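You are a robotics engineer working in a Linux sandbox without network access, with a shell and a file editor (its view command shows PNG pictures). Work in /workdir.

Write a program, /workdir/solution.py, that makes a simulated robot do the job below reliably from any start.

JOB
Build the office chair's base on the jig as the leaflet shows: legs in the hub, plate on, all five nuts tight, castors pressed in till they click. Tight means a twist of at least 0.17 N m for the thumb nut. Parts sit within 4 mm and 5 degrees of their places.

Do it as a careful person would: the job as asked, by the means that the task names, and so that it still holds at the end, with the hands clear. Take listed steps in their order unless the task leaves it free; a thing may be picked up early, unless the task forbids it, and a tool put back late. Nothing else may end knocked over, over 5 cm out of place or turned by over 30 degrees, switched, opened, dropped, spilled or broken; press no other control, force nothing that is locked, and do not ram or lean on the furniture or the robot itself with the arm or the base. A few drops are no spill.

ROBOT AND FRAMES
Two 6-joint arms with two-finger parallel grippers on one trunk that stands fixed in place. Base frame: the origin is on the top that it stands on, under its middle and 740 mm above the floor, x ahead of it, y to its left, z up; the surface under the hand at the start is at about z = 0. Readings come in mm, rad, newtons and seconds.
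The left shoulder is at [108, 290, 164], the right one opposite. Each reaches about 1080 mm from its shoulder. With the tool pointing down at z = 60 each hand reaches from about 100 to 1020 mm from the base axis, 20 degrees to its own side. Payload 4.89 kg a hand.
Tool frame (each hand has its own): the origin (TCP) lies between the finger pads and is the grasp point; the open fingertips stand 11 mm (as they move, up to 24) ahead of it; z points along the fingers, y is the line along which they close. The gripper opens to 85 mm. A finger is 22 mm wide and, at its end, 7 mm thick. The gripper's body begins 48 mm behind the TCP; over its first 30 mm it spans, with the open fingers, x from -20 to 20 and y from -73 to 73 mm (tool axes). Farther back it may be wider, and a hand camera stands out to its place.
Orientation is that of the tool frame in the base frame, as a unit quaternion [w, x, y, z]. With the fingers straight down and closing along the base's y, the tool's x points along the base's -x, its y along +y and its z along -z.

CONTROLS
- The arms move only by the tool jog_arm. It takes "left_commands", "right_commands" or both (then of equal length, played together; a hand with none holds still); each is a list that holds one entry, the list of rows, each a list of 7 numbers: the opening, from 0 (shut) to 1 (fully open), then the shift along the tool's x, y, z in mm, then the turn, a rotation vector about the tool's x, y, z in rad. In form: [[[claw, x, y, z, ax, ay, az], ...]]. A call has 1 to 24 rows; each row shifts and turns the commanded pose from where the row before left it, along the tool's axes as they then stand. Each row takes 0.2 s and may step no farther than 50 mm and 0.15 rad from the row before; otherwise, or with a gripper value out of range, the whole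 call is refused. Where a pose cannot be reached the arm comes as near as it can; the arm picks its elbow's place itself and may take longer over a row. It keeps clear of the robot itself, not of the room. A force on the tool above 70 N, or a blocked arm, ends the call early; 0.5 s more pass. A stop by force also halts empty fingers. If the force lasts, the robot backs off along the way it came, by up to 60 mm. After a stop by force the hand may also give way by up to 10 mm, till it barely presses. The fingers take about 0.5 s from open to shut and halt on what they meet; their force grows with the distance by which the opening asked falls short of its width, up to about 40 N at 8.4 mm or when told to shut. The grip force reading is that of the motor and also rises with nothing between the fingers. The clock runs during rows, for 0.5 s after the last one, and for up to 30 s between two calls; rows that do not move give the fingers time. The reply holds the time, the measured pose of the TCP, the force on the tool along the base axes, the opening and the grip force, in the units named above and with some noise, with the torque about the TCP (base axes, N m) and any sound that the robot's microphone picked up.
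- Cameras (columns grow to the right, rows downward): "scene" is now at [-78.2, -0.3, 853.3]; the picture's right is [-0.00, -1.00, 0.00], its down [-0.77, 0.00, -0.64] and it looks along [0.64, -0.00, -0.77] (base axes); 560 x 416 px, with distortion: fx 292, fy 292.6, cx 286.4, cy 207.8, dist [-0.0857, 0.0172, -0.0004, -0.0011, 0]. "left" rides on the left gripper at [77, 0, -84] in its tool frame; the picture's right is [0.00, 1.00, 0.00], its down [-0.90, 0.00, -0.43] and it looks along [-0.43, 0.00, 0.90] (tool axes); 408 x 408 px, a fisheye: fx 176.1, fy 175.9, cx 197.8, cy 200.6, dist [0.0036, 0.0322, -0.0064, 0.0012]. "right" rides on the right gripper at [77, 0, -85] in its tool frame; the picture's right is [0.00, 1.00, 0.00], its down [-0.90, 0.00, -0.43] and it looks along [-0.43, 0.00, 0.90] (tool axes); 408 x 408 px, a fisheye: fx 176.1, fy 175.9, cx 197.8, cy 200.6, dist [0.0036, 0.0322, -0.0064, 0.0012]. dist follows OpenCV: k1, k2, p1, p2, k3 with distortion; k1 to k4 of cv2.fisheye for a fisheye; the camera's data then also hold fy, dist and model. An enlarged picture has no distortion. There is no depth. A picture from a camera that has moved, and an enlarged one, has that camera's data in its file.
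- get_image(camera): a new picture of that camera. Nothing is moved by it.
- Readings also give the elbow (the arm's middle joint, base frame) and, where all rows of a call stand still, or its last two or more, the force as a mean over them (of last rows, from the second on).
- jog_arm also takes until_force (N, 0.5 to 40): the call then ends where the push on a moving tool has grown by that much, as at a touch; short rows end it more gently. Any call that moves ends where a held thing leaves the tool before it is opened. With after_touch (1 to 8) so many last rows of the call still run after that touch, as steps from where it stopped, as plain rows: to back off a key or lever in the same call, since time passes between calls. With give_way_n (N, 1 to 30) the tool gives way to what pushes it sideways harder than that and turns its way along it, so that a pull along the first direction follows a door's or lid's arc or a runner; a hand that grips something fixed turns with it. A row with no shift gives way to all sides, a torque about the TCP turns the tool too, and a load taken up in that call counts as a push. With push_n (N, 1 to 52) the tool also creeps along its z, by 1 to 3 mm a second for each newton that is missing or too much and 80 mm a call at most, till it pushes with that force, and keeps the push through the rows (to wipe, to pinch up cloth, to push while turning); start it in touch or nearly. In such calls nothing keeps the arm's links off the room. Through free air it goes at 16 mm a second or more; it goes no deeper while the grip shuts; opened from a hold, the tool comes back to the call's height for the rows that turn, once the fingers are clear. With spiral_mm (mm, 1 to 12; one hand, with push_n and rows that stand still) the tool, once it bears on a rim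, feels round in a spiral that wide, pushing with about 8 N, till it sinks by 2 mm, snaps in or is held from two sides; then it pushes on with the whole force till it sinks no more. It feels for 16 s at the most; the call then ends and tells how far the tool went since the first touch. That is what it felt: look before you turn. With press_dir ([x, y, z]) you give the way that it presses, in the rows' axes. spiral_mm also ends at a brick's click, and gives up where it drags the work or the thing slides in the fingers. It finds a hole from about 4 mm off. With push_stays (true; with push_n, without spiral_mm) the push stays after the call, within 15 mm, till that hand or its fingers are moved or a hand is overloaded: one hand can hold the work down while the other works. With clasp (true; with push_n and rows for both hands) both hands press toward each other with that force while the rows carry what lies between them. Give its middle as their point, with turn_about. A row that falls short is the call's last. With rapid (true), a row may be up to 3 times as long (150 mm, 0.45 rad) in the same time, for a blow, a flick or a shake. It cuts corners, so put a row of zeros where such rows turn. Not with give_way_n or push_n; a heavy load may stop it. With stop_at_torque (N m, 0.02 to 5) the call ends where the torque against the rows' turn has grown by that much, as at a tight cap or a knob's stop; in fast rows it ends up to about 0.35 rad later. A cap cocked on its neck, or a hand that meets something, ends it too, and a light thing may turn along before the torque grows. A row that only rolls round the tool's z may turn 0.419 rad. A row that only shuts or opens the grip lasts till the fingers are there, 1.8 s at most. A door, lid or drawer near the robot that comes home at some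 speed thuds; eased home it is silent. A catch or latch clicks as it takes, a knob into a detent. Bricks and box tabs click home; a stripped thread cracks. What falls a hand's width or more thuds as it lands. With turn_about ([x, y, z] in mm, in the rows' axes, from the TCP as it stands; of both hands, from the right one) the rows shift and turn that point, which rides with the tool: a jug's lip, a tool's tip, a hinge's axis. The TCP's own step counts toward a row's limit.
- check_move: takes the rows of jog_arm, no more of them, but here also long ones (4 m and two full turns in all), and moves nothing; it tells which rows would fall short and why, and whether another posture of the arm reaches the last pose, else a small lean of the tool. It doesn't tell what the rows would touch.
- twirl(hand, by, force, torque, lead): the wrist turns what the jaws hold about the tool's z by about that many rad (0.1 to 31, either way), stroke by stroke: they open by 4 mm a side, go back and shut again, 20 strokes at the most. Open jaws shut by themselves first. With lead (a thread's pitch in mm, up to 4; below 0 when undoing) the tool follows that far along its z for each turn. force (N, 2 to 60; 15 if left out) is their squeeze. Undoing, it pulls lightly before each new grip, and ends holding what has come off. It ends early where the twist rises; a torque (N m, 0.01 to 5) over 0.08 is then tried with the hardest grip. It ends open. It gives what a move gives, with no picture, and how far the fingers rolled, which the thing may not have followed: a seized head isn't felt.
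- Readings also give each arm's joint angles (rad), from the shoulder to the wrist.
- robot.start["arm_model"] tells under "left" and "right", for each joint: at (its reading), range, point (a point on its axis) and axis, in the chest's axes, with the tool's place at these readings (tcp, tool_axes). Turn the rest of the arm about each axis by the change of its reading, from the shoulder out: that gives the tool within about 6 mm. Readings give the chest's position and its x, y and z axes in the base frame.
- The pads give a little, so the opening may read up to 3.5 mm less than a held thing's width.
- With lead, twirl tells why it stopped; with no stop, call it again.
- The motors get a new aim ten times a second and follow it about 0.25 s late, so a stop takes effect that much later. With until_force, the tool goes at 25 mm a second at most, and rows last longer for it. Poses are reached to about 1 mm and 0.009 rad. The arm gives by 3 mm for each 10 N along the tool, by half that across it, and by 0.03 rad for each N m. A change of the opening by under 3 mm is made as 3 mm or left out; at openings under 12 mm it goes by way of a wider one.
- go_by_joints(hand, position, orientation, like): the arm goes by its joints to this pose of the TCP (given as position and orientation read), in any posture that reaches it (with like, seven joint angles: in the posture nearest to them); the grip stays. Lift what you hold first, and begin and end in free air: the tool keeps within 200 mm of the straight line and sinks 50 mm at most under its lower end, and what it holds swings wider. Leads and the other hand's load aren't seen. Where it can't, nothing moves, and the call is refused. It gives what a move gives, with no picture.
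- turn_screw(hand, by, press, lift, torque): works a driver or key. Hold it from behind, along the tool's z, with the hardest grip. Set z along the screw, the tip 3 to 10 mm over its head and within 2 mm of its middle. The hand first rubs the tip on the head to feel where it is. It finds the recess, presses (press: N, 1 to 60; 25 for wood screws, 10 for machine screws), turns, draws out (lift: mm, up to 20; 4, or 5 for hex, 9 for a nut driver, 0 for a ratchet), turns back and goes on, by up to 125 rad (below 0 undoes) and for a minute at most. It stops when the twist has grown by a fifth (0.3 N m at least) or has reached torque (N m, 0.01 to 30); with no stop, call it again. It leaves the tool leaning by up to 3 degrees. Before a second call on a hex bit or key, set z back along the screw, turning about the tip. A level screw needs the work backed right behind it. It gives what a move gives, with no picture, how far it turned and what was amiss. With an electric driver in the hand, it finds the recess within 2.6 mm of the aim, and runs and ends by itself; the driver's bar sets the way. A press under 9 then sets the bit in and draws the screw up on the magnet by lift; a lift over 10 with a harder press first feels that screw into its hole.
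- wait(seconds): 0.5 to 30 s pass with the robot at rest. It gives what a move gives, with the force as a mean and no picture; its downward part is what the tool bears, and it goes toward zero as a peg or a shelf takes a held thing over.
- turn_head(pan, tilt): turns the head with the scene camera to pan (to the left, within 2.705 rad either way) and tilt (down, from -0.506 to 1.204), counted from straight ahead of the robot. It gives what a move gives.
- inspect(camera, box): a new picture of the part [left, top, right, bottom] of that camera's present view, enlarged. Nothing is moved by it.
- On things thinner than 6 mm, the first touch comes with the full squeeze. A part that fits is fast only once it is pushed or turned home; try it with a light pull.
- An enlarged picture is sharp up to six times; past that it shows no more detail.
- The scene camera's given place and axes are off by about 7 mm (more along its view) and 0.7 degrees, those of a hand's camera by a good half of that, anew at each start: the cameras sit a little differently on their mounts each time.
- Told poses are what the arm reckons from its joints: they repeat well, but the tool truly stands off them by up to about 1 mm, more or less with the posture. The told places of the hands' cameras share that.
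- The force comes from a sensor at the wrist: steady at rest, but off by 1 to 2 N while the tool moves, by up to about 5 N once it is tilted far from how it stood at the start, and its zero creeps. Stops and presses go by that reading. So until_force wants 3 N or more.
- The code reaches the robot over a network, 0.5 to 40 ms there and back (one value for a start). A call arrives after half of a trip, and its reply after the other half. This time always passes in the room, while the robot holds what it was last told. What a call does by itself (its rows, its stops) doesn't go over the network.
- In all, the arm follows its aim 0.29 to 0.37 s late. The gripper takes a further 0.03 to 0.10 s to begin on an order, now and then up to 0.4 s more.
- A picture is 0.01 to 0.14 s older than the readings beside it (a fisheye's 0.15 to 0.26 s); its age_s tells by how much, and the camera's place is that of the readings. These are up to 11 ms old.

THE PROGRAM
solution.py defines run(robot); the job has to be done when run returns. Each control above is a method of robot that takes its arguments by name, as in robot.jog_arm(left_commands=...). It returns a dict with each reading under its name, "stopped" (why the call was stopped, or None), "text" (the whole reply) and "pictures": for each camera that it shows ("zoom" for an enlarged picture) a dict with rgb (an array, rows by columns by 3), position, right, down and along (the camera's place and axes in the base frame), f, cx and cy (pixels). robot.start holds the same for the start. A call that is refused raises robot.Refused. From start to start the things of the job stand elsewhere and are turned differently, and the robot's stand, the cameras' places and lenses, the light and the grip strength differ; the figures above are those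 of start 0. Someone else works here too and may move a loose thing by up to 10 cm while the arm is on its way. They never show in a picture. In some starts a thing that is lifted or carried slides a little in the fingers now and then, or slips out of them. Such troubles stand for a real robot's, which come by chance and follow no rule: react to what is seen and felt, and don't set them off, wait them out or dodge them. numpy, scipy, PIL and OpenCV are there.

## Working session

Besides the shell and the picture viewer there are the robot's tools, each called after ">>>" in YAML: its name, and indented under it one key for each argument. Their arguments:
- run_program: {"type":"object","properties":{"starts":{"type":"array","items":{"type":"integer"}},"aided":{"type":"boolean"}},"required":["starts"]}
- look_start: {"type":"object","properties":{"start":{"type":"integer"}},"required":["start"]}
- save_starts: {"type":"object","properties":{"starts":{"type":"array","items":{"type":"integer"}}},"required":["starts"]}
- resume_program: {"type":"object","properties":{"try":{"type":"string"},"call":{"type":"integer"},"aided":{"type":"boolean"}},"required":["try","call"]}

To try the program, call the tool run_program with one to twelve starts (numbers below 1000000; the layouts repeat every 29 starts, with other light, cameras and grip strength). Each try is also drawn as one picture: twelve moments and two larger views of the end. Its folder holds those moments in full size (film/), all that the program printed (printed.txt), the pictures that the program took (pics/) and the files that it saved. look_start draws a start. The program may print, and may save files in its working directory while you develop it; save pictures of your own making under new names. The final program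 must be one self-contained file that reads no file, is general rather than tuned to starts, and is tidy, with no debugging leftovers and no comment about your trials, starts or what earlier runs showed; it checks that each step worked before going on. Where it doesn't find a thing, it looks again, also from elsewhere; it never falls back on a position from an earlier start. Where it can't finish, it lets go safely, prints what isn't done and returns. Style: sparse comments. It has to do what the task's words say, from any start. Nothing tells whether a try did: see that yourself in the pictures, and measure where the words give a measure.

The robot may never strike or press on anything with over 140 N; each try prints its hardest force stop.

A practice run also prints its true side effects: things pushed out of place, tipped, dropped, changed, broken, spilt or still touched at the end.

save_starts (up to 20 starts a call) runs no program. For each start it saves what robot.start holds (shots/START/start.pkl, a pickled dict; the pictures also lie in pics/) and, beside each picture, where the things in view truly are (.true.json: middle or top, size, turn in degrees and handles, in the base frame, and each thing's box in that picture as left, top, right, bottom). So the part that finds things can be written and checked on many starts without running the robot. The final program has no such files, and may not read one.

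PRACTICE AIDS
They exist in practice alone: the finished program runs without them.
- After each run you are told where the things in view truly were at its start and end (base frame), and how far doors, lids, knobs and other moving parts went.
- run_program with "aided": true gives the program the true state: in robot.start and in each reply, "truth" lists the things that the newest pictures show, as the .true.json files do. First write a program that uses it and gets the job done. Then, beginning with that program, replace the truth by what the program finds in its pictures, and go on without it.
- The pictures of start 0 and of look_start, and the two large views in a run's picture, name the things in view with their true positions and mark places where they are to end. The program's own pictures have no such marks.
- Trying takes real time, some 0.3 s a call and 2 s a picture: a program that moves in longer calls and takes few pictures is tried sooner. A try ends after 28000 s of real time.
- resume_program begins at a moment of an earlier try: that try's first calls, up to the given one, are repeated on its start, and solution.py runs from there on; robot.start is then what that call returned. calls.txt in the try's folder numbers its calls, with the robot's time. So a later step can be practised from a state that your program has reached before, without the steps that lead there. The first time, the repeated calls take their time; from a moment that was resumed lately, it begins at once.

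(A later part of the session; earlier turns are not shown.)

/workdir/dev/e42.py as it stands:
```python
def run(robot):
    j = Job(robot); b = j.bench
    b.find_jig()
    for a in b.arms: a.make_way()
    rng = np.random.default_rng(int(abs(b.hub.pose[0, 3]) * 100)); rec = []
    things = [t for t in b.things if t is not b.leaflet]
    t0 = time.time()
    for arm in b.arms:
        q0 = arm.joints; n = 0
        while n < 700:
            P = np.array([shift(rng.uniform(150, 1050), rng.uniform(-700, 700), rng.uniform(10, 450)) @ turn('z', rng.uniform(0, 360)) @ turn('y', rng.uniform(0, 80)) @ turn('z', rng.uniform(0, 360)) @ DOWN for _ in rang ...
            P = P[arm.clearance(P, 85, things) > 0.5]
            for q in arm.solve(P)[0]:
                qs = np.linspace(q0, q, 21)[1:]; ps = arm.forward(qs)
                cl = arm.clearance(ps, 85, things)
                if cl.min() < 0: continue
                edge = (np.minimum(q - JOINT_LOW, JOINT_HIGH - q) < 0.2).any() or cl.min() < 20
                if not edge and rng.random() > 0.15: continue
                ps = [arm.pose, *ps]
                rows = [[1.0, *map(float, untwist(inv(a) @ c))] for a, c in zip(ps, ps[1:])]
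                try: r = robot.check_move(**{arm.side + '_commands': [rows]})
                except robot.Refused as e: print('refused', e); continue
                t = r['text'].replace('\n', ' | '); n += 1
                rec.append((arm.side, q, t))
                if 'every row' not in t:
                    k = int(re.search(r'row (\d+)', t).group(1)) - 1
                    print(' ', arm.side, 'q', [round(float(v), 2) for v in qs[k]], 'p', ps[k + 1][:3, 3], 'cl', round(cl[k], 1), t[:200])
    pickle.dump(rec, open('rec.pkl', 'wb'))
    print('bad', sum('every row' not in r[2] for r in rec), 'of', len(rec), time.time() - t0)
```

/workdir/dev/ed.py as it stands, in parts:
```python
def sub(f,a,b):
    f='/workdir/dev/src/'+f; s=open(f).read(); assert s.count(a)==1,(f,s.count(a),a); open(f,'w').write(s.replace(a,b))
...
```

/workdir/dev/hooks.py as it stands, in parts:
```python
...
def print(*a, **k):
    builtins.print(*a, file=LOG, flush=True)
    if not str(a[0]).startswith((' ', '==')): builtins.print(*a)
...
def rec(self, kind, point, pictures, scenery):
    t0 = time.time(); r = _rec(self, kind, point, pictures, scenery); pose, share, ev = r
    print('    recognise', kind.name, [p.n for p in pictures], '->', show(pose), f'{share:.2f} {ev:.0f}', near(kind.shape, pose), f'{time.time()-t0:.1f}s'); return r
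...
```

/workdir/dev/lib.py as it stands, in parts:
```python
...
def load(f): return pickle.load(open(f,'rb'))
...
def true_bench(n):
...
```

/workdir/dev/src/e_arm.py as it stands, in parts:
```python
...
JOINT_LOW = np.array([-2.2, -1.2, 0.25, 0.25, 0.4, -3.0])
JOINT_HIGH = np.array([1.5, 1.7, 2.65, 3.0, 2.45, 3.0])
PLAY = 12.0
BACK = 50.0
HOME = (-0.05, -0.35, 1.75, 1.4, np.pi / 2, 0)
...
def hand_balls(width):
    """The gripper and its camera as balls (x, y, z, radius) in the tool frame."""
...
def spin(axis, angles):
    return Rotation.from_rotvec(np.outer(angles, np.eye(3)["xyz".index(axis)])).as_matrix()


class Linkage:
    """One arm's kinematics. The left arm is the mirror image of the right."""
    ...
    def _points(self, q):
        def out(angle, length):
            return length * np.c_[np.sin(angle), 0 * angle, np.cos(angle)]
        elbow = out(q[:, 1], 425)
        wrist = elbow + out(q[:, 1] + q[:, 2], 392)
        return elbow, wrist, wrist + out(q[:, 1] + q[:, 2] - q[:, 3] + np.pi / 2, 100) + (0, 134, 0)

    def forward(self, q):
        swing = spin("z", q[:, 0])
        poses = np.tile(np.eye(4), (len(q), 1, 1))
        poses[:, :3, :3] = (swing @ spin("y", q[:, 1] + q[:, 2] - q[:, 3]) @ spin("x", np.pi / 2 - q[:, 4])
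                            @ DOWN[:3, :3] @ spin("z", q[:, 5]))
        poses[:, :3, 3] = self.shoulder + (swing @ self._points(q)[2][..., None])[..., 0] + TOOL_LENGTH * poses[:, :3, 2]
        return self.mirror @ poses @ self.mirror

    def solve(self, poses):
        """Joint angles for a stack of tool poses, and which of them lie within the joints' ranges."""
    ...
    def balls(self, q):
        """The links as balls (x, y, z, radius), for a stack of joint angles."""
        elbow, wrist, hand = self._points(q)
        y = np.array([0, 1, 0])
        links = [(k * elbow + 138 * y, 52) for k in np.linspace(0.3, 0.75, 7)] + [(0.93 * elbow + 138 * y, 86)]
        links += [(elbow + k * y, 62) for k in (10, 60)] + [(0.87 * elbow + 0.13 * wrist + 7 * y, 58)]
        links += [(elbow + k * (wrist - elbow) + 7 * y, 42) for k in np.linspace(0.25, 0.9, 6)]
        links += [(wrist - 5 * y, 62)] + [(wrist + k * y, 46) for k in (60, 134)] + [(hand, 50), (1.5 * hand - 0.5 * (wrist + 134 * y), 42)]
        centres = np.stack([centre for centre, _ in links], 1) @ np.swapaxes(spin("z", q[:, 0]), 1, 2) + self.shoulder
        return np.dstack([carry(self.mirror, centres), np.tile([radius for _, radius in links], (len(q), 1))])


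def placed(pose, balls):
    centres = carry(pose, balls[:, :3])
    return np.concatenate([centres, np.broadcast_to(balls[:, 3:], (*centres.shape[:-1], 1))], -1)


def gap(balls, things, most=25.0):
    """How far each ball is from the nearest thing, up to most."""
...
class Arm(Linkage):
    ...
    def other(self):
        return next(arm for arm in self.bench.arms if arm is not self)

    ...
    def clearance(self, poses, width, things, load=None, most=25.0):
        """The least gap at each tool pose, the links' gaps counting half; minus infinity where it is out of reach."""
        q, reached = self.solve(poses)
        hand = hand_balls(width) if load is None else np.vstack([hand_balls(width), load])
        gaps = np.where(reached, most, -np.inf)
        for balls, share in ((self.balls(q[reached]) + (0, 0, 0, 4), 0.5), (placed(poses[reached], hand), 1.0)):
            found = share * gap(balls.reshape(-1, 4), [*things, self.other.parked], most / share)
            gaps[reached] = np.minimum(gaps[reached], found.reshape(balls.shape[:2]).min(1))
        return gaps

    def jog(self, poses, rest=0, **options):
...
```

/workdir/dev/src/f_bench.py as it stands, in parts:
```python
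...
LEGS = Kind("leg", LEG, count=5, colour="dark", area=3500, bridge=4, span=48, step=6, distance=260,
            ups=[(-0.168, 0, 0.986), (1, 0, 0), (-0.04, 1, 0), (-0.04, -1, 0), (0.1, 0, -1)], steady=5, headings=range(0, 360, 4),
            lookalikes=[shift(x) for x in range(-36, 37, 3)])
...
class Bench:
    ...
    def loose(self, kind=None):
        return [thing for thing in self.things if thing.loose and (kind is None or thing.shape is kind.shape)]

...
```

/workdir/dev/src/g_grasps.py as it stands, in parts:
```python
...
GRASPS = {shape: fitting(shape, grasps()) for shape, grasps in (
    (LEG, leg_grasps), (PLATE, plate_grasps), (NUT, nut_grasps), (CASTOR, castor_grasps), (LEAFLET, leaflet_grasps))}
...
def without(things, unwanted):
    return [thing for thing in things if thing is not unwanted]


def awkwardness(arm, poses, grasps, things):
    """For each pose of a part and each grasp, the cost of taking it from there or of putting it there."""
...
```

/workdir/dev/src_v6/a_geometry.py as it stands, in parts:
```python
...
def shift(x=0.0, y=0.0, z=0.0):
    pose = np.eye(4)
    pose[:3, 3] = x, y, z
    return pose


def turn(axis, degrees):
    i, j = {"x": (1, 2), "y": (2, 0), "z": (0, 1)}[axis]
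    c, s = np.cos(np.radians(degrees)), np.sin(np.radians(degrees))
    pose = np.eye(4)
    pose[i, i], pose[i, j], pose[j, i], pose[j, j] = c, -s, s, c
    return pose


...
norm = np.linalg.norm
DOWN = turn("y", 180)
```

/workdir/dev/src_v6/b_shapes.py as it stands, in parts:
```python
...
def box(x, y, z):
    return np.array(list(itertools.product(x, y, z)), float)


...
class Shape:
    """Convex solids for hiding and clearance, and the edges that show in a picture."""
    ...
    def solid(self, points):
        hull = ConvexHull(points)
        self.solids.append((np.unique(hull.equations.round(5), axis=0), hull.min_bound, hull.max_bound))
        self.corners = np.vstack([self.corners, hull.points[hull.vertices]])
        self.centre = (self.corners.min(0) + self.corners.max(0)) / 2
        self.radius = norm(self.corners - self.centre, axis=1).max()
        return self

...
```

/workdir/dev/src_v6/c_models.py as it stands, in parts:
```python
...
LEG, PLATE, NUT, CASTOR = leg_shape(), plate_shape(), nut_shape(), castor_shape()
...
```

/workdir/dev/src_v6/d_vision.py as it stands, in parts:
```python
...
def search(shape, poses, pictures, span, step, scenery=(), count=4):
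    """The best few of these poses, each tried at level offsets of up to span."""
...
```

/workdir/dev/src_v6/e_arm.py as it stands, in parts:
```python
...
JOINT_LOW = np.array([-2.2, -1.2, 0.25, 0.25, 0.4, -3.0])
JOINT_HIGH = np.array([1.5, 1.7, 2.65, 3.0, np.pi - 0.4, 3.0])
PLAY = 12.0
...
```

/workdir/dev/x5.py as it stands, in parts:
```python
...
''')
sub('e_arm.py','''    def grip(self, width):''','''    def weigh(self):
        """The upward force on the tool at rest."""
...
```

```bash
cd /workdir/dev; cat ../runs/043*/log.txt | grep " q \[" | sed 's/left hand would fall short//;s/right hand would fall short//' | cut -c1-230; grep -n "MAST\|PARKED\|ROOM" src/c_models.py
```

```text
  left q [0.01, -1.07, 2.6, 1.58, 1.86, -2.05] p [189.5 354.  155.5] cl 25.0 : row 19, 20 (row 19: the arm would meet the robot's body; short by 17.0 mm and 0.105 rad; no clear posture reaches the last pose from here; it does with
  left q [-1.44, -0.71, 2.37, 0.89, 1.23, -1.71] p [275.5 416.6 216.6] cl 9.6 : row 17, 18, 19, 20 (row 17: the arm would meet the robot's body; short by 7.0 mm and 0.087 rad; no clear posture reaches the last pose from here; it d
  left q [-2.13, -0.91, 2.17, 0.59, 1.67, 1.54] p [170.8 449.5 292.9] cl 25.0 : row 20 (row 20: the arm would meet the robot's body; short by 5.0 mm and 0.122 rad; another posture of the arm reaches the last pose)
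  left q [-0.78, -0.52, 2.22, 0.63, 1.41, 0.51] p [193.3 309.5 279.2] cl 16.9 : row 17, 18, 19, 20 (row 17: the arm would meet the robot's body; short by 8.0 mm and 0.087 rad; no clear posture reaches the last pose from here; it d
  left q [-1.05, -0.51, 2.32, 1.12, 1.38, 1.11] p [266.  416.1 194.2] cl 24.5 : row 16, 17, 18, 19, 20 (row 16: the arm would meet the robot's body; short by 7.0 mm and 0.087 rad; no clear posture reaches the last pose from here; 
  left q [-0.16, -0.88, 2.43, 1.41, 1.47, 1.39] p [213.6 284.7 191.2] cl 25.0 : row 19, 20 (row 19: the arm would meet the robot's body; short by 7.0 mm and 0.035 rad; no clear posture reaches the last pose from here; it does with
  left q [1.22, 0.52, 1.66, 1.27, 2.2, -1.51] p [217.2   9.9 109.3] cl 19.0 : row 18, 19, 20 (row 18: the arm would meet the other arm; short by 7.0 mm and 0.052 rad; no clear posture reaches the last pose from here; it does with 
  left q [-1.8, -0.4, 2.16, 0.53, 1.69, -1.81] p [156.5 469.9 308.1] cl 25.0 : row 18, 19, 20 (row 18: the arm would meet the robot's body; short by 5.0 mm and 0.087 rad; no clear posture reaches the last pose from here; it does w
  left q [0.35, -0.89, 2.49, 1.44, 1.87, -1.17] p [155.  318.  177.4] cl 25.0 : row 20 (row 20: the arm would meet the robot's body; short by 3.0 mm and 0.017 rad; no clear posture reaches the last pose from here; it does with the
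  right q [1.18, 0.4, 1.78, 2.13, 1.61, 0.3] p [162.2 159.9  84.5] cl 25.0 : row 20 (row 20: the arm would meet the other arm; short by 4.0 mm and 0.0 rad; no clear posture reaches the last pose from here; it does with the tool tu
  right q [-0.55, -0.66, 2.29, 0.97, 1.36, -1.71] p [ 212.3 -297.3  229.7] cl 4.4 : row 20 (row 20: the arm would meet the robot's body; short by 7.0 mm and 0.052 rad; no clear posture reaches the last pose from here; it does with
  right q [1.36, 0.42, 1.65, 2.1, 2.22, 1.06] p [204.1 185.2 172.5] cl 3.3 : row 19, 20 (row 19: the arm would meet the other arm; short by 5.0 mm and 0.0 rad; no clear posture reaches the last pose from here)
  right q [1.44, 0.4, 1.3, 0.7, 2.41, -1.01] p [167.   43.1 332.6] cl 17.1 : row 20 (row 20: the arm would meet the other arm; short by 30.0 mm and 0.14 rad; no clear posture reaches the last pose from here; it does with the tool 
  right q [-0.44, -0.43, 2.61, 1.57, 1.77, -2.15] p [ 179.1 -379.5   73.7] cl 8.3 : row 20 (row 20: the arm would meet the robot's body; short by 6.0 mm and 0.035 rad; no clear posture reaches the last pose from here; it does with
  right q [-0.33, -0.43, 2.43, 1.36, 1.5, 0.76] p [ 218.3 -315.4  134.7] cl 9.2 : row 17, 18, 19, 20 (row 17: the arm would meet the robot's body; short by 13.0 mm and 0.052 rad; no clear posture reaches the last pose from here; i
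  right q [0.03, -1.03, 2.47, 1.37, 1.59, -0.56] p [ 163.  -288.7  186. ] cl 25.0 : row 20 (row 20: the arm would meet the robot's body; short by 16.0 mm and 0.035 rad; no clear posture reaches the last pose from here; it does wit
  right q [-0.12, -0.75, 2.57, 1.62, 1.47, 1.0] p [ 216.8 -278.2  120.9] cl 25.0 : row 19, 20 (row 19: the arm would meet the robot's body; short by 13.0 mm and 0.035 rad; no clear posture reaches the last pose from here; it does 
  right q [1.4, 0.42, 1.63, 2.08, 2.1, -1.84] p [155.1 200.5 167.4] cl 2.9 : row 20 (row 20: the arm would meet the other arm; short by 35.0 mm and 0.14 rad; no clear posture reaches the last pose from here)
  right q [1.37, 0.4, 1.13, 0.95, 2.25, 1.51] p [186.1 104.  357.1] cl 23.4 : row 20 (row 20: the arm would meet the other arm; short by 16.0 mm and 0.035 rad; no clear posture reaches the last pose from here; it does with the too
  left q [-1.51, -0.6, 2.5, 1.35, 1.42, -0.73] p [235.6 503.4 133. ] cl 25.0 : row 17, 18, 19, 20 (row 17: the arm would meet the robot's body; short by 5.0 mm and 0.017 rad; no clear posture reaches the last pose from here; it do
  left q [1.09, 0.51, 1.85, 2.8, 1.24, 0.51] p [ 185.2 -275.4   96. ] cl 13.0 : row 20 (row 20: the arm would meet the other arm; short by 17.0 mm and 0.017 rad; no clear posture reaches the last pose from here; it does with the t
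  left q [-0.01, -1.03, 2.59, 1.6, 1.52, -1.11] p [199.5 276.3 149.4] cl 25.0 : row 20 (row 20: the arm would meet the robot's body; short by 16.0 mm and 0.052 rad; no clear posture reaches the last pose from here; it does with th
  left q [1.33, 0.49, 1.52, 0.78, 2.45, 0.99] p [218.2   3.2 224.6] cl 25.0 : row 20 (row 20: the arm would meet the other arm; short by 20.0 mm and 0.07 rad; no clear posture reaches the last pose from here; it does with the tool
  left q [-0.9, -0.53, 2.56, 1.52, 1.12, 1.0] p [318.1 361.5 115.8] cl 15.5 : row 20 (row 20: the arm would meet the robot's body; short by 6.0 mm and 0.052 rad; no clear posture reaches the last pose from here; it does with the t
  left q [-1.67, -0.82, 2.22, 0.64, 1.65, 1.65] p [176.9 414.9 277.5] cl 14.8 : row 18, 19, 20 (row 18: the arm would meet the robot's body; short by 11.0 mm and 0.227 rad; no clear posture reaches the last pose from here; it does
  left q [0.22, -0.13, 2.6, 1.47, 2.36, 0.75] p [167.2 434.8 103. ] cl 25.0 : row 20 (row 20: the arm would meet the robot's body; short by 16.0 mm and 0.052 rad; no clear posture reaches the last pose from here)
  left q [-0.89, -0.13, 2.28, 0.89, 1.34, 2.8] p [256.3 363.  202.9] cl 25.0 : row 20 (row 20: the arm would meet the robot's body; short by 7.0 mm and 0.227 rad; no clear posture reaches the last pose from here; it does with the 
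  left q [1.18, 0.58, 1.81, 2.62, 1.51, -0.52] p [ 169.2 -242.8   24.5] cl 8.6 : row 20 (row 20: the arm would meet the other arm; short by 9.0 mm and 0.017 rad; no clear posture reaches the last pose from here; it does with the t
  right q [-1.15, -0.59, 2.34, 1.13, 1.7, 1.76] p [ 191.8 -460.8  194.9] cl 16.9 : row 20 (row 20: the arm would meet the robot's body; short by 13.0 mm and 0.14 rad; no clear posture reaches the last pose from here; it does with 
  right q [1.2, 0.28, 1.96, 2.78, 1.59, -0.36] p [169.7 219.  170.3] cl 10.1 : row 20 (row 20: the arm would meet the other arm; short by 15.0 mm and 0.035 rad; no clear posture reaches the last pose from here)
  right q [-0.36, -0.07, 2.47, 1.38, 1.7, 1.09] p [ 174.  -354.4   87.5] cl 25.0 : row 20 (row 20: the arm would meet the robot's body; short by 12.0 mm and 0.052 rad; no clear posture reaches the last pose from here; it does with
  right q [-1.04, -0.58, 2.18, 0.63, 1.42, 2.0] p [ 217.9 -350.5  290.7] cl 12.8 : row 14, 15, 16, 17, 18, 19, 20 (row 14: the arm would meet the robot's body; short by 3.0 mm and 0.07 rad; no clear posture reaches the last pose f
  right q [1.38, 0.32, 1.43, 1.32, 2.43, 0.1] p [211.4 104.8 308.7] cl 3.5 : row 20 (row 20: the arm would meet the other arm; short by 4.0 mm and 0.017 rad; no clear posture reaches the last pose from here; it does with the tool 
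  right q [-0.27, -0.83, 2.35, 1.21, 1.42, 0.59] p [ 201.5 -282.5  210.7] cl 25.0 : row 17, 18, 19, 20 (row 17: the arm would meet the robot's body; short by 10.0 mm and 0.035 rad; no clear posture reaches the last pose from here;
  right q [-0.33, -0.56, 2.46, 1.42, 1.47, 1.35] p [ 227.1 -308.8  136.8] cl 25.0 : row 17, 18, 19, 20 (row 17: the arm would meet the robot's body; short by 17.0 mm and 0.087 rad; no clear posture reaches the last pose from here;
  right q [-0.87, -0.56, 2.2, 0.7, 1.45, -0.57] p [ 203.7 -337.6  275.1] cl 10.7 : row 14, 15, 16, 17, 18, 19, 20 (row 14: the arm would meet the robot's body; short by 4.0 mm and 0.035 rad; no clear posture reaches the last pose 
132:ROOM = Shape().solid(box([-2000, 2000], [-2000, 2000], [-100, 0])).solid(box([-2000, 2000], [-900, -630], [0, 2000]))
133:MAST = Shape().solid(box([-160, 20], [-60, 60], [0, 950]))
134:PARKED = Shape().solid(box([270, 510], [-480, -235], [365, 700]))
```

```bash
cd /workdir/dev; cat > t37.py <<'E'
from lib import *
import re
L=Linkage('right')
good,bad=[],[]
for f in glob.glob('../runs/043*/rec.pkl'):
    for side,q,t in load(f):
        if 'every row' in t: good.append(q)
        elif "robot's body" in t:
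            k=int(re.search(r'row (\d+)',t).group(1)); bad.append(np.array(HOME)+(q-HOME)*k/20)
good,bad=np.array(good),np.array(bad)
def feats(q):
    B=L.balls(q); T=L.forward(q); H=placed(T,hand_balls(85))
    distal=np.concatenate([B[:,-5:],H],1)
    y=np.array([0,1,0]); sw=np.swapaxes(spin('z',q[:,0]),1,2)
    sh=np.array([[0,0,-100],[0,0,-40],[0,0,0],[0,70,0],[0,138,0],]) @ sw + L.shoulder
    el=L._points(q)[0]
    up=np.stack([k*el+138*y for k in (0.1,0.2)],1)@sw+L.shoulder
    prox=np.concatenate([np.dstack([sh,np.full(sh.shape[:2],75)]),np.dstack([up,np.full(up.shape[:2],55)]),B[:,:8]],1)
    d=norm(distal[:,:,None,:3]-prox[:,None,:,:3],axis=3)-distal[...,3:]-prox[:,None,:,3]
    e,w,h=L._points(q)
    # distance of hand point from the upper arm's line, in its plane
    n=np.c_[np.cos(q[:,1]),0*q[:,1],-np.sin(q[:,1])]
    return d.min((1,2)),(h*n).sum(1),(w*n).sum(1),d.min(1).argmin(1),d.min(2).argmin(1)
fb=feats(bad); fg=feats(good)
print(np.c_[fb].round(0))
for thr in (0,10,20,30,40,50): print(thr,(fg[0]<thr).sum(),(fb[0]<thr).sum(),len(bad),len(good))
E
python3 t37.py
```

```text
[[ 10. 277. 236.   4.  15.]
 [ -2. 260. 205.   4.  31.]
 [  6. 264. 214.   4.  59.]
 [  0. 313. 313.   4.  15.]
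 [ -5. 246. 203.   3.  70.]
 [ -9. 315. 297.   4.   5.]
 [ -6. 318. 282.   4.  46.]
 [ -8. 290. 244.   3.  54.]
 [ 16. 325. 322.   4.  10.]
 [  0. 319. 278.   4.  46.]
 [ -2. 296. 246.   4.  54.]
 [ 10. 324. 317.   4.  36.]
 [ -8. 253. 201.   3.  28.]
 [ 17. 281. 272.   4.  46.]
 [ 17. 321. 323.   4.  15.]
 [  4. 311. 312.   7.  46.]
 [ -0. 323. 286.   4.  36.]
 [  7. 309. 257.   4.  51.]
 [ 12. 321. 327.   6.  36.]
 [ -2. 289. 239.   3.  23.]
 [ 16. 321. 296.   4.  15.]
 [-13. 249. 198.   3.  28.]
 [  5. 305. 257.   4.  46.]
 [  2. 289. 244.   4.  15.]
 [  5. 269. 211.   4.  62.]]
0 0 10 25 2776
10 2 20 25 2776
20 6 25 25 2776
30 13 25 25 2776
40 23 25 25 2776
50 31 25 25 2776
```

```bash
cd /workdir/dev; cat >> t37.py <<'E'
def rad(q):
    H=placed(L.forward(q),hand_balls(85)); r=norm(H[...,:2]-L.shoulder[:2],axis=2)-H[...,3]
    k=r.argmin(1); return r.min(1),H[np.arange(len(q)),k,2]
rb,zb=rad(bad); rg,zg=rad(good)
print(np.sort(rb).round(0), zb.round(0))
for thr in (150,160,170,180,190,200,210): print(thr,(rg<thr).sum(),(rb<thr).sum())
for rr in range(0,360,30):
    T=shift(333,-333,24)@turn('z',rr)@DOWN; q,ok=L.solve(T[None]); print(rr,ok,rad(q)[0].round(0),feats(q)[0].round(0))
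E
python3 t37.py | tail -22; cat src/a_geometry.py | sed -n 1,81p; sed -n 1,103p src/b_shapes.py
```

```text
40 23 25 25 2776
50 31 25 25 2776
[ 65.  73.  75.  76.  79.  83.  85.  88.  91.  96. 100. 102. 109. 111. 111. 122. 125. 128. 132. 138. 144. 148. 148. 149. 189.] [239. 241. 175. 352.  63. 195. 216. 117. 349. 251. 200. 383. 202. 256. 369. 318. 256. 239. 347. 295. 285. 102. 189. 288. 167.]
150 87 24
160 107 24
170 121 24
180 151 24
190 177 25
200 208 25
210 246 25
0 [False] [188.] [47.]
30 [False] [185.] [47.]
60 [False] [209.] [47.]
90 [False] [212.] [47.]
120 [False] [210.] [47.]
150 [False] [227.] [47.]
180 [False] [230.] [47.]
210 [False] [229.] [47.]
240 [False] [232.] [47.]
270 [False] [212.] [47.]
300 [False] [210.] [47.]
330 [False] [216.] [47.]
"""Builds the office chair's base on the jig: legs, clamp plate, thumb nuts, castors.

Lengths are in mm and poses are 4 x 4 matrices in the robot's base frame. Parts are found by fitting
edge models to the pictures, and every grasp and path is checked against a model of the bench.
"""
import contextlib
import itertools
import re
from collections import Counter, namedtuple
from dataclasses import dataclass

import cv2
import numpy as np
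from scipy.optimize import least_squares
from scipy.spatial import ConvexHull
from scipy.spatial.transform import Rotation


class Trouble(Exception):
    """A step did not work."""


# ---------------------------------------------------------------- geometry

def shift(x=0.0, y=0.0, z=0.0):
    pose = np.eye(4)
    pose[:3, 3] = x, y, z
    return pose


def turn(axis, degrees):
    i, j = {"x": (1, 2), "y": (2, 0), "z": (0, 1)}[axis]
    c, s = np.cos(np.radians(degrees)), np.sin(np.radians(degrees))
    pose = np.eye(4)
    pose[i, i], pose[i, j], pose[j, i], pose[j, j] = c, -s, s, c
    return pose


def frame(position, rotation):
    pose = shift(*position)
    pose[:3, :3] = rotation
    return pose


def twist(vector):
    return frame(vector[:3], Rotation.from_rotvec(vector[3:]).as_matrix())


def untwist(pose):
    return np.r_[pose[:3, 3], Rotation.from_matrix(pose[:3, :3]).as_rotvec()]


def carry(pose, points):
    """Points (n, 3) moved by a pose, or by each of a stack of poses."""
    points = np.asarray(points, float)
    moved = points @ np.swapaxes(pose[..., :3, :3], -1, -2)
    return moved + (pose[..., :3, 3] if points.ndim == 1 else pose[..., None, :3, 3])


def unit(vector):
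    vector = np.asarray(vector, float)
    return vector / np.maximum(np.linalg.norm(vector, axis=-1, keepdims=True), 1e-9)


def heading(pose):
    return np.degrees(np.arctan2(pose[1, 0], pose[0, 0]))


def lean(pose):
    return np.degrees(np.arccos(np.clip(pose[..., 2, 2], -1, 1)))


def apart(a, b):
    """Distance and angle in degrees between two poses."""
    step = untwist(inv(a) @ b)
    return np.linalg.norm(step[:3]), np.degrees(np.linalg.norm(step[3:]))


inv = np.linalg.inv
norm = np.linalg.norm
DOWN = turn("y", 180)


# ---------------------------------------------------------------- shapes

def box(x, y, z):
    return np.array(list(itertools.product(x, y, z)), float)


def circle(centre, axis, radius, angles):
    """Points on a circle about a coordinate axis, with their outward directions."""
    k = "xyz".index(axis)
    outward = np.zeros((len(angles), 3))
    outward[:, (k + 1) % 3], outward[:, (k + 2) % 3] = np.cos(np.radians(angles)), np.sin(np.radians(angles))
    return np.asarray(centre, float) + radius * outward, outward


def drum(centre, axis, radius, ends, sides=16):
    along = np.eye(3)["xyz".index(axis)]
    rim = circle(centre, axis, radius, np.arange(sides) * 360 / sides)[0]
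    return np.vstack([rim + end * along for end in ends])


class Shape:
    """Convex solids for hiding and clearance, and the edges that show in a picture."""

    def __init__(self, spacing=4.0):
        self.spacing = spacing
        self.solids, self.tubes = [], []
        self.corners, self.edges = np.zeros((0, 3)), np.zeros((0, 9))

    def solid(self, points):
        hull = ConvexHull(points)
        self.solids.append((np.unique(hull.equations.round(5), axis=0), hull.min_bound, hull.max_bound))
        self.corners = np.vstack([self.corners, hull.points[hull.vertices]])
        self.centre = (self.corners.min(0) + self.corners.max(0)) / 2
        self.radius = norm(self.corners - self.centre, axis=1).max()
        return self

    def _samples(self, a, b):
        count = max(1, round(norm(b - a) / self.spacing))
        points = a + (b - a) * ((np.arange(count) + 0.5) / count)[:, None]
        return np.c_[points, np.tile(unit(b - a), (count, 1)), np.zeros((count, 3))]

    def line(self, *points, bright=(0, 0, 0)):
        """bright points to the lighter side where that is known."""
        points = np.array(points, float)
        rows = np.vstack([self._samples(a, b) for a, b in zip(points, points[1:])])
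        rows[:, 6:] = bright
        self.edges = np.vstack([self.edges, rows])

    def ring(self, centre, axis, radius, span=(0, 360), bright=0):
        """bright is 1 where the outside is known to be the lighter side, -1 for the inside."""
        turns = (span[1] - span[0]) / 360
        count = round(turns * max(12, 2 * np.pi * radius / self.spacing))
        points, outward = circle(centre, axis, radius, span[0] + 360 * turns * (np.arange(count) + 0.5) / count)
        tangents = np.cross(np.eye(3)["xyz".index(axis)], outward)
        self.edges = np.vstack([self.edges, np.c_[points, tangents, bright * outward]])

    def tube(self, a, b, radius, arc=(0, 0, 0)):
        """A round outline; where it is not a whole tube, arc points from the axis to its chord, in radii."""
        self.tubes.append((self._samples(np.array(a, float), np.array(b, float)), radius, np.array(arc)))

    def skin(self):
        """Points on the surface, as balls of no size."""
        points = np.vstack([self.corners[::1 + len(self.corners) // 60], self.edges[::1 + len(self.edges) // 60, :3]])
        return np.c_[points, np.zeros(len(points))]

    def hides(self, points, eye, skin=0.5):
        rays = eye - points
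        hidden = np.zeros(len(points), bool)
        for planes, _, _ in self.solids:
            height = points @ planes[:, :3].T + planes[:, 3] + skin
            rate = rays @ planes[:, :3].T + 1e-9
            crossing = -height / rate
            enter = np.where(rate < 0, crossing, 0).max(1).clip(0)
            hidden |= enter < np.where(rate > 0, crossing, 1).min(1).clip(None, 1)
        return hidden

    def outline(self, eye):
        """Rows of point, tangent and lighter side for the edges seen from eye, in the shape's frame."""
        rows = [self.edges]
        for samples, radius, arc in self.tubes:
            sight = eye - samples[0, :3]
            sight -= samples[0, 3:6] * (sight @ samples[0, 3:6])
            cosine = min(radius / max(norm(sight), 1e-6), 1.0)
            for side in (-1, 1):
                offset = cosine * unit(sight) + side * np.sqrt(1 - cosine ** 2) * np.cross(samples[0, 3:6], unit(sight))
                if offset @ arc >= arc @ arc:
                    rows.append(samples + np.r_[radius * offset, np.zeros(6)])
        rows = np.vstack(rows)
        return rows[~self.hides(rows[:, :3], eye)]

    def distance(self, points, reach):
        """A lower bound of the distance to the surface, below zero inside; looked at up to reach."""
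        distance = np.full(len(points), np.inf)
        near = np.flatnonzero(norm(points - self.centre, axis=1) < self.radius + reach)
        for planes, low, high in self.solids:
            outside = norm(np.maximum(low - points[near], points[near] - high).clip(0), axis=1)
            close = outside < reach[near]
            gap = (points[near[close]] @ planes[:, :3].T + planes[:, 3]).max(1)
            gap = np.where(gap > 0, np.maximum(gap, outside[close]), gap)
            distance[near[close]] = np.minimum(distance[near[close]], gap)
        return distance
```

```bash
cd /workdir/dev; python3 - <<'E'
from ed import *
sub('c_models.py',"PARKED = Shape().solid(box([270, 510], [-480, -235], [365, 700]))","PARKED = Shape().solid(box([270, 510], [-480, -235], [365, 700])).solid(box([-180, 165], [-510, -175], [0, 700]))")
sub('e_arm.py',"""        links = [(k * elbow + 138 * y, 52) for k in np.linspace(0.3, 0.75, 7)] + [(0.93 * elbow + 138 * y, 86)]
""","""        links = [(0 * elbow + k * y, 75) for k in (70, 138)]
        links += [(k * elbow + 138 * y, 52) for k in np.linspace(0.15, 0.75, 8)] + [(0.93 * elbow + 138 * y, 86)]
""")
sub('e_arm.py',"""        gaps = np.where(reached, most, -np.inf)
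        for balls, share in ((self.balls(q[reached]) + (0, 0, 0, 4), 0.5), (placed(poses[reached], hand), 1.0)):
            found = share * gap(balls.reshape(-1, 4), [*things, self.other.parked], most / share)
            gaps[reached] = np.minimum(gaps[reached], found.reshape(balls.shape[:2]).min(1))
        return gaps
""","""        links, hands = self.balls(q[reached]) + (0, 0, 0, 4), placed(poses[reached], hand)
        found = [share * gap(balls.reshape(-1, 4), [*things, self.other.parked], most / share).reshape(balls.shape[:2])
                 for balls, share in ((links, 0.5), (hands, 1.0))]
        found += [norm(hands[..., :3] - links[:, [k], :3], axis=2) - hands[..., 3] - links[:, [k], 3] - SHOULDER_ROOM for k in range(6)]
        gaps = np.full(len(poses), -np.inf)
        gaps[reached] = np.hstack(found).min(1)
        return gaps
""")
sub('e_arm.py',"PLAY = 12.0\n","SHOULDER_ROOM = 28.0\nPLAY = 12.0\n")
sub('e_arm.py','''"""The links as balls (x, y, z, radius), for a stack of joint angles."""''','''"""The links as balls (x, y, z, radius) from the shoulder out, for a stack of joint angles."""''')
E
sed -i 's/rng.uniform(150, 1050)/rng.uniform(120, 700)/; s/while n < 700/while n < 900/' e42.py; python3 build.py dev e42.py; cat t16.py
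```

```text
1913 lines
# offline dry run of the planner on true layouts
exec(open('lib.py').read().replace('__file__','"lib.py"'))
print({name(Thing(s,None)):len(g) for s,g in GRASPS.items()})
SEED=int(os.environ.get('SEED',0))
class Dry(Job):
    def __init__(s,n):
        Job.__init__(s,FakeRobot(n)); s.bench=true_bench(n); s.leaflet_home=s.bench.leaflet.pose; s.steps.pop(0); s.log=[]; r=np.random.default_rng(n+SEED)
        for t in s.bench.loose(CASTORS):
            if abs(t.pose[2,1])>.9 and r.random()<.5: t.pose=t.pose@shift(*CASTOR.centre)@turn('x',180)@shift(*-CASTOR.centre)
    def study(s,arm,thing):
        return True
    def take(s,arm,thing,grasp):
        arm.load,arm.hold,arm.grasp=thing,inv(grasp.pose),grasp; arm.let_go=lambda: setattr(arm,'load',None); s.log.append(f'{arm.side[0].upper()}{name(thing)[:2]}{s.move.cost:.0f}')
    def lift(s,arm): pass
    def swivel(s,arm,place):
        arm.aim=arm.load.pose@inv(arm.hold); arm.jog=lambda *a,**k: None; arm.bench.reading[arm.side+'_gripper_width']=arm.grasp.width
        r=Job.swivel(s,arm,place)
        if r: arm.load.pose=place.pose; s.log[-1]+='~'
        return r
    def set_down(s,arm,place): arm.load.pose=place.pose; s.log[-1]+='>table'
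    def insert(s,arm,place):
        if place.cost: s.log[-1]+={-2:'>own',2:'>OTHER',40:'(SWIVEL)'}[place.cost]
        arm.load.pose=place.pose
    def start_thread(s,arm,place): arm.load.pose=place.pose
    def press_home(s,arm): return True
    def straighten(s,*a): pass
    def glance(s,arm,thing,slack=None): return True
    def tighten(s,nut,seat):
        g=[g for g in GRASPS[NUT] if lean(g.pose)>179 and g.cost<1]
        c=min(awkwardness(a,[nut.pose],g,without(s.bench.things,nut)).min() for a in s.bench.arms)
        if c>2: s.log.append(f'twirl{c:.0f}')
    def slide_leaflet(s,goal):
        b=s.bench; c=plan(b.arms,b.things,[b.leaflet],[Place(goal)],[],Counter())
        s.log.append(f'LEAF{(goal-s.leaflet_home)[0,3]:.0f},{(goal-s.leaflet_home)[1,3]:.0f}[{c.arm.side[0]}{c.cost:.0f}]'); b.leaflet.pose=goal
    def recover(s): pass
ATTEMPTS=1
if __name__=='__main__':
  for n in map(int,sys.argv[1:]) if sys.argv[1:] else range(18):
    j=Dry(n); t0=time.time()
    for st in j.steps:
        ok=j.attempt(*st); j.log.append('|')
        if not ok: break
    j.move_leaflet(j.leaflet_home) if apart(j.leaflet_home,j.bench.leaflet.pose)[0]>15 else 0
    print(n,true_hub(n)[:2],' '.join(j.log),f'{time.time()-t0:.0f}s',flush=True)
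```

>>> run_program:
  starts: [34,3]

```text
start 34: the program ran to its end; ended at 89 s after 1813 calls; force stops 0; side effects: none; picture: runs/044_start34/film.png
truly, at the start (base frame, mm): base leg middle [790.0, -456.0, 17.0], turned 90.0 degrees; base leg middle [710.0, -456.0, 17.0], turned 90.0 degrees; base leg middle [630.0, -456.0, 17.0], turned 90.0 degrees; base leg middle [550.0, -456.0, 17.0], turned 90.0 degrees; base leg middle [470.0, -456.0, 17.0], turned 90.0 degrees; clamp plate middle [840.0, 441.0, 9.0], turned 81.0 degrees; twin-wheel castor middle [885.0, 120.0, 24.0], turned 106.0 degrees; thumb nut middle [878.0, 227.0, 11.0], turned 12.0 degrees; twin-wheel castor middle [668.0, 227.0, 24.0], turned 96.0 degrees; thumb nut middle [478.0, 373.0, 11.0], turned -9.0 degrees; twin-wheel castor middle [333.0, 333.0, 24.0], turned 157.0 degrees; thumb nut middle [434.0, 129.0, 11.0], turned -89.0 degrees; twin-wheel castor middle [385.0, 212.0, 24.0], turned 129.0 degrees; thumb nut middle [519.0, 222.0, 11.0], turned 151.0 degrees; twin-wheel castor middle [682.0, 527.0, 24.0], turned -90.0 degrees; thumb nut middle [545.0, 347.0, 11.0], turned -129.0 degrees
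truly, at the end (base frame, mm): base leg middle [790.0, -456.0, 17.0], turned 90.0 degrees; base leg middle [710.0, -456.0, 17.0], turned 90.0 degrees; base leg middle [630.0, -456.0, 17.0], turned 90.0 degrees; base leg middle [550.0, -456.0, 17.0], turned 90.0 degrees; base leg middle [470.0, -456.0, 17.0], turned 90.0 degrees; clamp plate middle [840.0, 441.0, 9.0], turned 81.0 degrees; twin-wheel castor middle [885.0, 120.0, 24.0], turned 106.0 degrees; thumb nut middle [878.0, 227.0, 11.0], turned 12.0 degrees; twin-wheel castor middle [668.0, 227.0, 24.0], turned 96.0 degrees; thumb nut middle [478.0, 373.0, 11.0], turned -9.0 degrees; twin-wheel castor middle [333.0, 333.0, 24.0], turned 157.0 degrees; thumb nut middle [434.0, 129.0, 11.0], turned -89.0 degrees; twin-wheel castor middle [385.0, 212.0, 24.0], turned 129.0 degrees; thumb nut middle [519.0, 222.0, 11.0], turned 151.0 degrees; twin-wheel castor middle [682.0, 527.0, 24.0], turned -90.0 degrees; thumb nut middle [545.0, 347.0, 11.0], turned -129.0 degrees
bad 1 of 1811 182.3454406261444

start 3: the program ran to its end; ended at 74 s after 1817 calls; force stops 0; side effects: none; picture: runs/044_start3/film.png
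truly, at the start (base frame, mm): base leg middle [790.0, -356.0, 17.0], turned 90.0 degrees; base leg middle [710.0, -356.0, 17.0], turned 90.0 degrees; base leg middle [630.0, -356.0, 17.0], turned 90.0 degrees; base leg middle [550.0, -356.0, 17.0], turned 90.0 degrees; base leg middle [470.0, -356.0, 17.0], turned 90.0 degrees; clamp plate middle [795.0, 551.0, 9.0], turned 67.0 degrees; twin-wheel castor middle [558.0, 283.0, 24.0], turned 108.0 degrees; thumb nut middle [353.0, 467.0, 11.0], turned -148.0 degrees; twin-wheel castor middle [472.0, 461.0, 24.0], turned 115.0 degrees; thumb nut middle [361.0, 327.0, 11.0], turned -77.0 degrees; twin-wheel castor middle [676.0, 319.0, 24.0], turned 0.0 degrees; thumb nut middle [600.0, 631.0, 11.0], turned -106.0 degrees; twin-wheel castor middle [591.0, 520.0, 24.0], turned -86.0 degrees; thumb nut middle [930.0, 224.0, 11.0], turned -148.0 degrees; twin-wheel castor middle [558.0, 420.0, 24.0], turned -133.0 degrees; thumb nut middle [440.0, 572.0, 11.0], turned -11.0 degrees
truly, at the end (base frame, mm): base leg middle [790.0, -356.0, 17.0], turned 90.0 degrees; base leg middle [710.0, -356.0, 17.0], turned 90.0 degrees; base leg middle [630.0, -356.0, 17.0], turned 90.0 degrees; base leg middle [550.0, -356.0, 17.0], turned 90.0 degrees; base leg middle [470.0, -356.0, 17.0], turned 90.0 degrees; clamp plate middle [795.0, 551.0, 9.0], turned 67.0 degrees; twin-wheel castor middle [558.0, 283.0, 24.0], turned 108.0 degrees; thumb nut middle [353.0, 467.0, 11.0], turned -148.0 degrees; twin-wheel castor middle [472.0, 461.0, 24.0], turned 115.0 degrees; thumb nut middle [361.0, 327.0, 11.0], turned -77.0 degrees; twin-wheel castor middle [676.0, 319.0, 24.0], turned 0.0 degrees; thumb nut middle [600.0, 631.0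, 11.0], turned -106.0 degrees; twin-wheel castor middle [591.0, 520.0, 24.0], turned -86.0 degrees; thumb nut middle [930.0, 224.0, 11.0], turned -148.0 degrees; twin-wheel castor middle [558.0, 420.0, 24.0], turned -133.0 degrees; thumb nut middle [440.0, 572.0, 11.0], turned -11.0 degrees
bad 0 of 1815 175.08115792274475
```

```bash
cd /workdir/dev; cat ../runs/044*/log.txt | grep " q \[" | cut -c1-260; (python3 t16.py 0 1 2 3 4 5 6 7 8 > o1.txt &  python3 t16.py 9 10 11 12 13 14 15 16 17 > o2.txt; wait); cat o1.txt o2.txt
```

```text
  left q [-0.14, 0.01, 2.59, 1.76, 2.0, -0.69] p [173.7 402.   31.2] cl 5.3 left hand would fall short: row 20 (row 20: the arm would meet the robot's body; short by 8.0 mm and 0.017 rad; no clear posture reaches the last pose from here; it does with the tool 
{'leg': 90, 'clamp plate': 180, 'thumb nut': 240, 'castor': 366, 'leaflet': 54}
0 [665.  95.] Lle1 | Rle0 | LEAF0,40[l1] Rle0 | Rle2 | Rle0 | LEAF0,0[l1] Lcl1 | Lth0 | Lth0 | Lth0 | Lth0 | Lth2 | LEAF0,-80[l2] Lca4 Lca2 | Lca4 Rca0 | Lca16>table Lca6>own Lca0~ Lca0 | Lca6>own Lca0~ Lca0 | Lca13>table Lca6>own Lca0~ Lca0 | LEAF0,0[l2] 66s
1 [615. -55.] Rle1 | Rle1 | Rle13 | LEAF0,120[r5] Rle2 | Rle0 | Lcl0 | Lth0 | Lth0 | Lth0 | Lth0 | Lca4>table Lth0 | Lca5 Lca16 | Lca6>own Rca0~ Rca0 | Lca6>own Lca0~ Lca0 | Lca12>own Rca1~ Rca1 | Lca7>own Rca0~ Rca0 | LEAF0,0[r5] 49s
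2 [615.  45.] Rle0 | Rle0 | Rle0 | Rle2 | Rle0 | Lcl0 | Lth0 | Lth0 | Lth0 | Lth0 | Lth1 | Lca6 Lca1 | Lca6>own Rca0~ Rca0 | Lca6 Lca0 | Lca10>own Lca0~ Lca0 | Lca9 Lca1 | 34s
3 [665.  45.] Rle0 | Rle0 | Rle0 | Rle2 | Rle0 | Lcl0 | Lth0 | Lth1 | Lth1 | Lth1 | Lth7 | Rca12 Rca18 | Lca6>own Rca0~ Rca0 | Lca8>own Lca0~ Lca0 | Lca12>own Lca0~ Lca0 | Lca9 Lca1 | 43s
4 [715.  -5.] Rle0 | Rle0 | Rle1 | Rle2 | Rle0 | Lcl0 | Lth0 | Lth0 | Lth0 | Lth1 | Lth2 | Lca13 Lca28 | Lca8>own Rca0~ Rca0 | Lca16>table Lca6>own Lca0~ Lca0 | Lca13>table Lca6>own Lca0~ Lca0 | Lca13>table Lca4 Rca0 | 61s
5 [665. -55.] Rle0 | Rle0 | Rle0 | Rle2 | Rle1 | Lcl0 | Lth0 | Lth0 | Lth0 | Lth0 | Lth0 | Lca9 Lca18 | Lca8>own Rca0~ Rca0 | Lca12>own Lca0~ Lca0 | Lca6>own Rca1~ Rca1 | Lca5 Rca0 | 43s
6 [765.  -5.] Lca3>table LEAF0,-200[r1] Lle3 | Rle0 | Lth0>table LEAF0,160[r2] Rle2 | Rle2 | Rle0 | Lcl2 | Lth0 | Lth0 | Lth1 | Lth0 | Lth0 | LEAF0,-80[l1] Lca10 Lca19 | Lca9>own Rca1~ Rca0 | Lca6 Lca0 | Lca6>own Lca0~ Lca0 | Lca5 Rca0 | LEAF0,0[l1] 62s
7 [765.  -5.] Rle7 | Rle0 | Lth0>table LEAF0,120[l1] Rle2 | Rle2 | Rle0 | Lcl2 | Lth0 | Lth0 | Lth1 | Lth0 | Lth1 | LEAF0,-120[l1] Lca10 Lca19 | Lca8>own Rca0~ Rca0 | Lca4 Lca0 | Lca16>table Lca6>own Lca0~ Lca0 | Lca14>table Lca4 Rca0 | LEAF0,0[l1] 50s
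8 [665. -55.] Rle0 | Lth3>table Rle0 | Rle0 | Rle2 | Rle3 | Lcl0 | Lth0 | Lth0 | Lth0 | Lth0 | Lth4 | Lca9 Lca18 | Lca8>own Rca0~ Rca0 | Lca6>own Lca0~ Lca0 | Lca10 Rca1 | Lca11>table Lca4 Rca0 | 32s
{'leg': 90, 'clamp plate': 180, 'thumb nut': 240, 'castor': 366, 'leaflet': 54}
9 [715.  45.] Lca4>table Rle1 | Rle0 | Lth0>table LEAF-25,120[l1] Rle2 | Rle2 | Rle0 | Lcl1 | Lth0 | Lth0 | Lth0 | Lth0 | Lth0 | LEAF0,-40[l1] Lca9 Lca18 | Lca6>own Rca0~ Rca0 | Lca7 Lca0 | Lca8>own Lca0~ Lca0 | Lca11>own Rca0~ Rca0 | LEAF0,0[l1] 60s
10 [665.  45.] Lca9>table Rle0 | Rle0 | Rle0 | Rle2 | Rle0 | LEAF0,-40[l1] Lcl1 | Lth0 | Lth0 | Lth0 | Lth0 | Lth0 | Lca3 Rca6 | Lca1 Rca0 | Lca6>own Lca0~ Lca0 | Lca6>own Lca0~ Lca0 | Lca9 Lca1 | LEAF0,0[l1] 36s
11 [665.  45.] Rle0 | Rle0 | Rle2 | Rle2 | Rle0 | Lcl0 | Lth0 | Lth0 | Lth0 | Lth0 | Lth0 | LEAF0,40[l1] Rca3 Rca3 | Lca6>own Rca0~ Rca0 | Lca14>own Lca0~ Lca0 | Lca8>own Lca0~ Lca0 | Lca11>table Lca4 Lca1 | LEAF0,0[l1] 46s
12 [ 715. -105.] Lca4>table Rle0 | Rle0 | Rle0 | Rle1 | Rle0 | Lcl0 | Lth0 | Lth0 | Lth1 | Lth0 | Lth0 | Lca10 Rca3 | Lca14>OTHER Rca0 Rca0 | Lca6>own Lca0~ Lca0 | Lca13>own Rca0~ Rca0 | Lca11>table Lca4 Rca0 | 43s
leg 5: there is no way to take a leg to its seat
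13 [ 615. -105.] Rle2 | Rle3 | LEAF0,-200[r5] Rle2 | Rle6 | | LEAF0,0[r5] 6s
14 [665.  45.] Rle0 | Rle0 | Rle2 | Rle2 | Rle0 | Lcl0 | Lth0 | Lth0 | Lth0 | Lth0 | Lth1 | LEAF0,-40[l2] Lca4 Lca12 | Lca6>own Rca0~ Rca0 | Lca6 Lca0 | Lca7>own Lca1~ Lca0 | Lca12>own Lca1~ Lca1 | LEAF0,0[l2] 42s
15 [615.  -5.] Lca4>table Rle0 | Rle0 | Rle0 | Rle2 | Rle0 | Lcl0 | Lth0 | Lth0 | Lth1 | Lth1 | Lth2 | Lca4 Lca4 | Lca6>own Rca0~ Rca0 | Lca6 Lca0 | Lca10>own Lca0~ Lca0 | Lca10>own Rca0~ Rca0 | 38s
16 [665.  -5.] Rle0 | Lca3>table Rle0 | Rle1 | Rle2 | Rle0 | Lcl0 | Lth0 | Lth0 | Lth0 | Lth0 | Lth0 | Lca14 Rca29 | Lca6>own Rca0~ Rca0 | Lca6>own Lca0~ Lca0 | Lca9>own Rca1~ Lca0 | Lca18>table Lca4 Rca0 | 49s
17 [715.  45.] Lle2 | Rle0 | LEAF0,160[l1] Rle0 | Rle2 | Rle0 | LEAF0,0[l1] Lcl0 | Lth0 | Lth0 | Lth0 | Lth1 | Lth1 | Lca10 Lca21 | Lca8 Rca0 | Lca11>own Lca1~ Lca0 | Lca8>own Lca0~ Lca0 | Lca12>table Lca4 Rca0 | 39s
```

```bash
cd /workdir/dev; python3 - <<'E'
from ed import *
sub('e_arm.py',"JOINT_HIGH = np.array([1.5, 1.7, 2.65, 3.0, 2.45, 3.0])","JOINT_HIGH = np.array([1.5, 1.7, 2.65, 3.0, np.pi - 0.4, 3.0])")
sub('e_arm.py',"""        gaps = np.full(len(poses), -np.inf)
        gaps[reached] = np.hstack(found).min(1)
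""","""        # Bent far inward, the gripper's wide side would meet the wrist.
        found.append(300 * (2.47 + 0.3 * np.sin(q[reached, 5:] - 1) ** 4 - q[reached, 4:5]))
        gaps = np.full(len(poses), -np.inf)
        gaps[reached] = np.hstack(found).min(1)
""")
E
python3 t16.py 13; sed -n 60,80p lib.py; cat > t38.py <<'E'
from lib import *
b=true_bench(13)
for t in b.loose(LEGS):
    for a in b.arms:
        c=awkwardness(a,[t.pose],GRASPS[LEG],without(b.things,t))[0]
        print(t.centre,a.side,(c<np.inf).sum(),c.min())
E
python3 t38.py
```

```text
{'leg': 90, 'clamp plate': 180, 'thumb nut': 240, 'castor': 366, 'leaflet': 54}
leg 5: there is no way to take a leg to its seat
13 [ 615. -105.] Rle2 | Rle3 | LEAF0,-200[r5] Rle2 | Rle6 | | LEAF0,0[r5] 5s
        T=P@g.pose
        if 180-lean(T)>78: continue
        M=np.array([shift(z=up)@T@shift(z=-back) for back,up in ((0,0),(BACK,0),(0,BACK),(BACK/2,0),(0,BACK/2))])
        q,ok=arm.solve(M)
        if not ok.all(): continue
        out.append((arm.clearance(M,g.width+PLAY,things,most=20.).min(),M,g,q))
    out.sort(key=lambda o:-o[0]); print('  ',arm.side,len(out),'reachable')
    for c,M,g,q in out[:top]:
        res=[]
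        for t in things:
            A=arm.balls(q); Hn=placed(M,hand_balls(g.width+PLAY))
            ga=gap(A.reshape(-1,4),[t]).reshape(A.shape[:2]); gh=gap(Hn.reshape(-1,4),[t]).reshape(Hn.shape[:2])
            if ga.min()<6: res.append((nm(t),'arm',round(ga.min()),tuple(map(int,np.unravel_index(ga.argmin(),ga.shape)))))
            if gh.min()<3: res.append((nm(t),'hand',round(gh.min()),tuple(map(int,np.unravel_index(gh.argmin(),gh.shape)))))
        print('     ',round(c,1),'w',g.width,'z',M[0][:3,2],'q',q[0],res)
[ 420.   -505.91   18.19] left 0 inf
[ 420.   -505.91   18.19] right 19 0.2425562499999998
[ 500.   -505.91   18.19] left 0 inf
[ 500.   -505.91   18.19] right 19 0.39003116333898835
[ 580.   -505.91   18.19] left 0 inf
[ 580.   -505.91   18.19] right 7 3.7291860062643964
[ 660.   -505.91   18.19] left 0 inf
[ 660.   -505.91   18.19] right 0 inf
[ 740.   -505.91   18.19] left 0 inf
[ 740.   -505.91   18.19] right 0 inf
```

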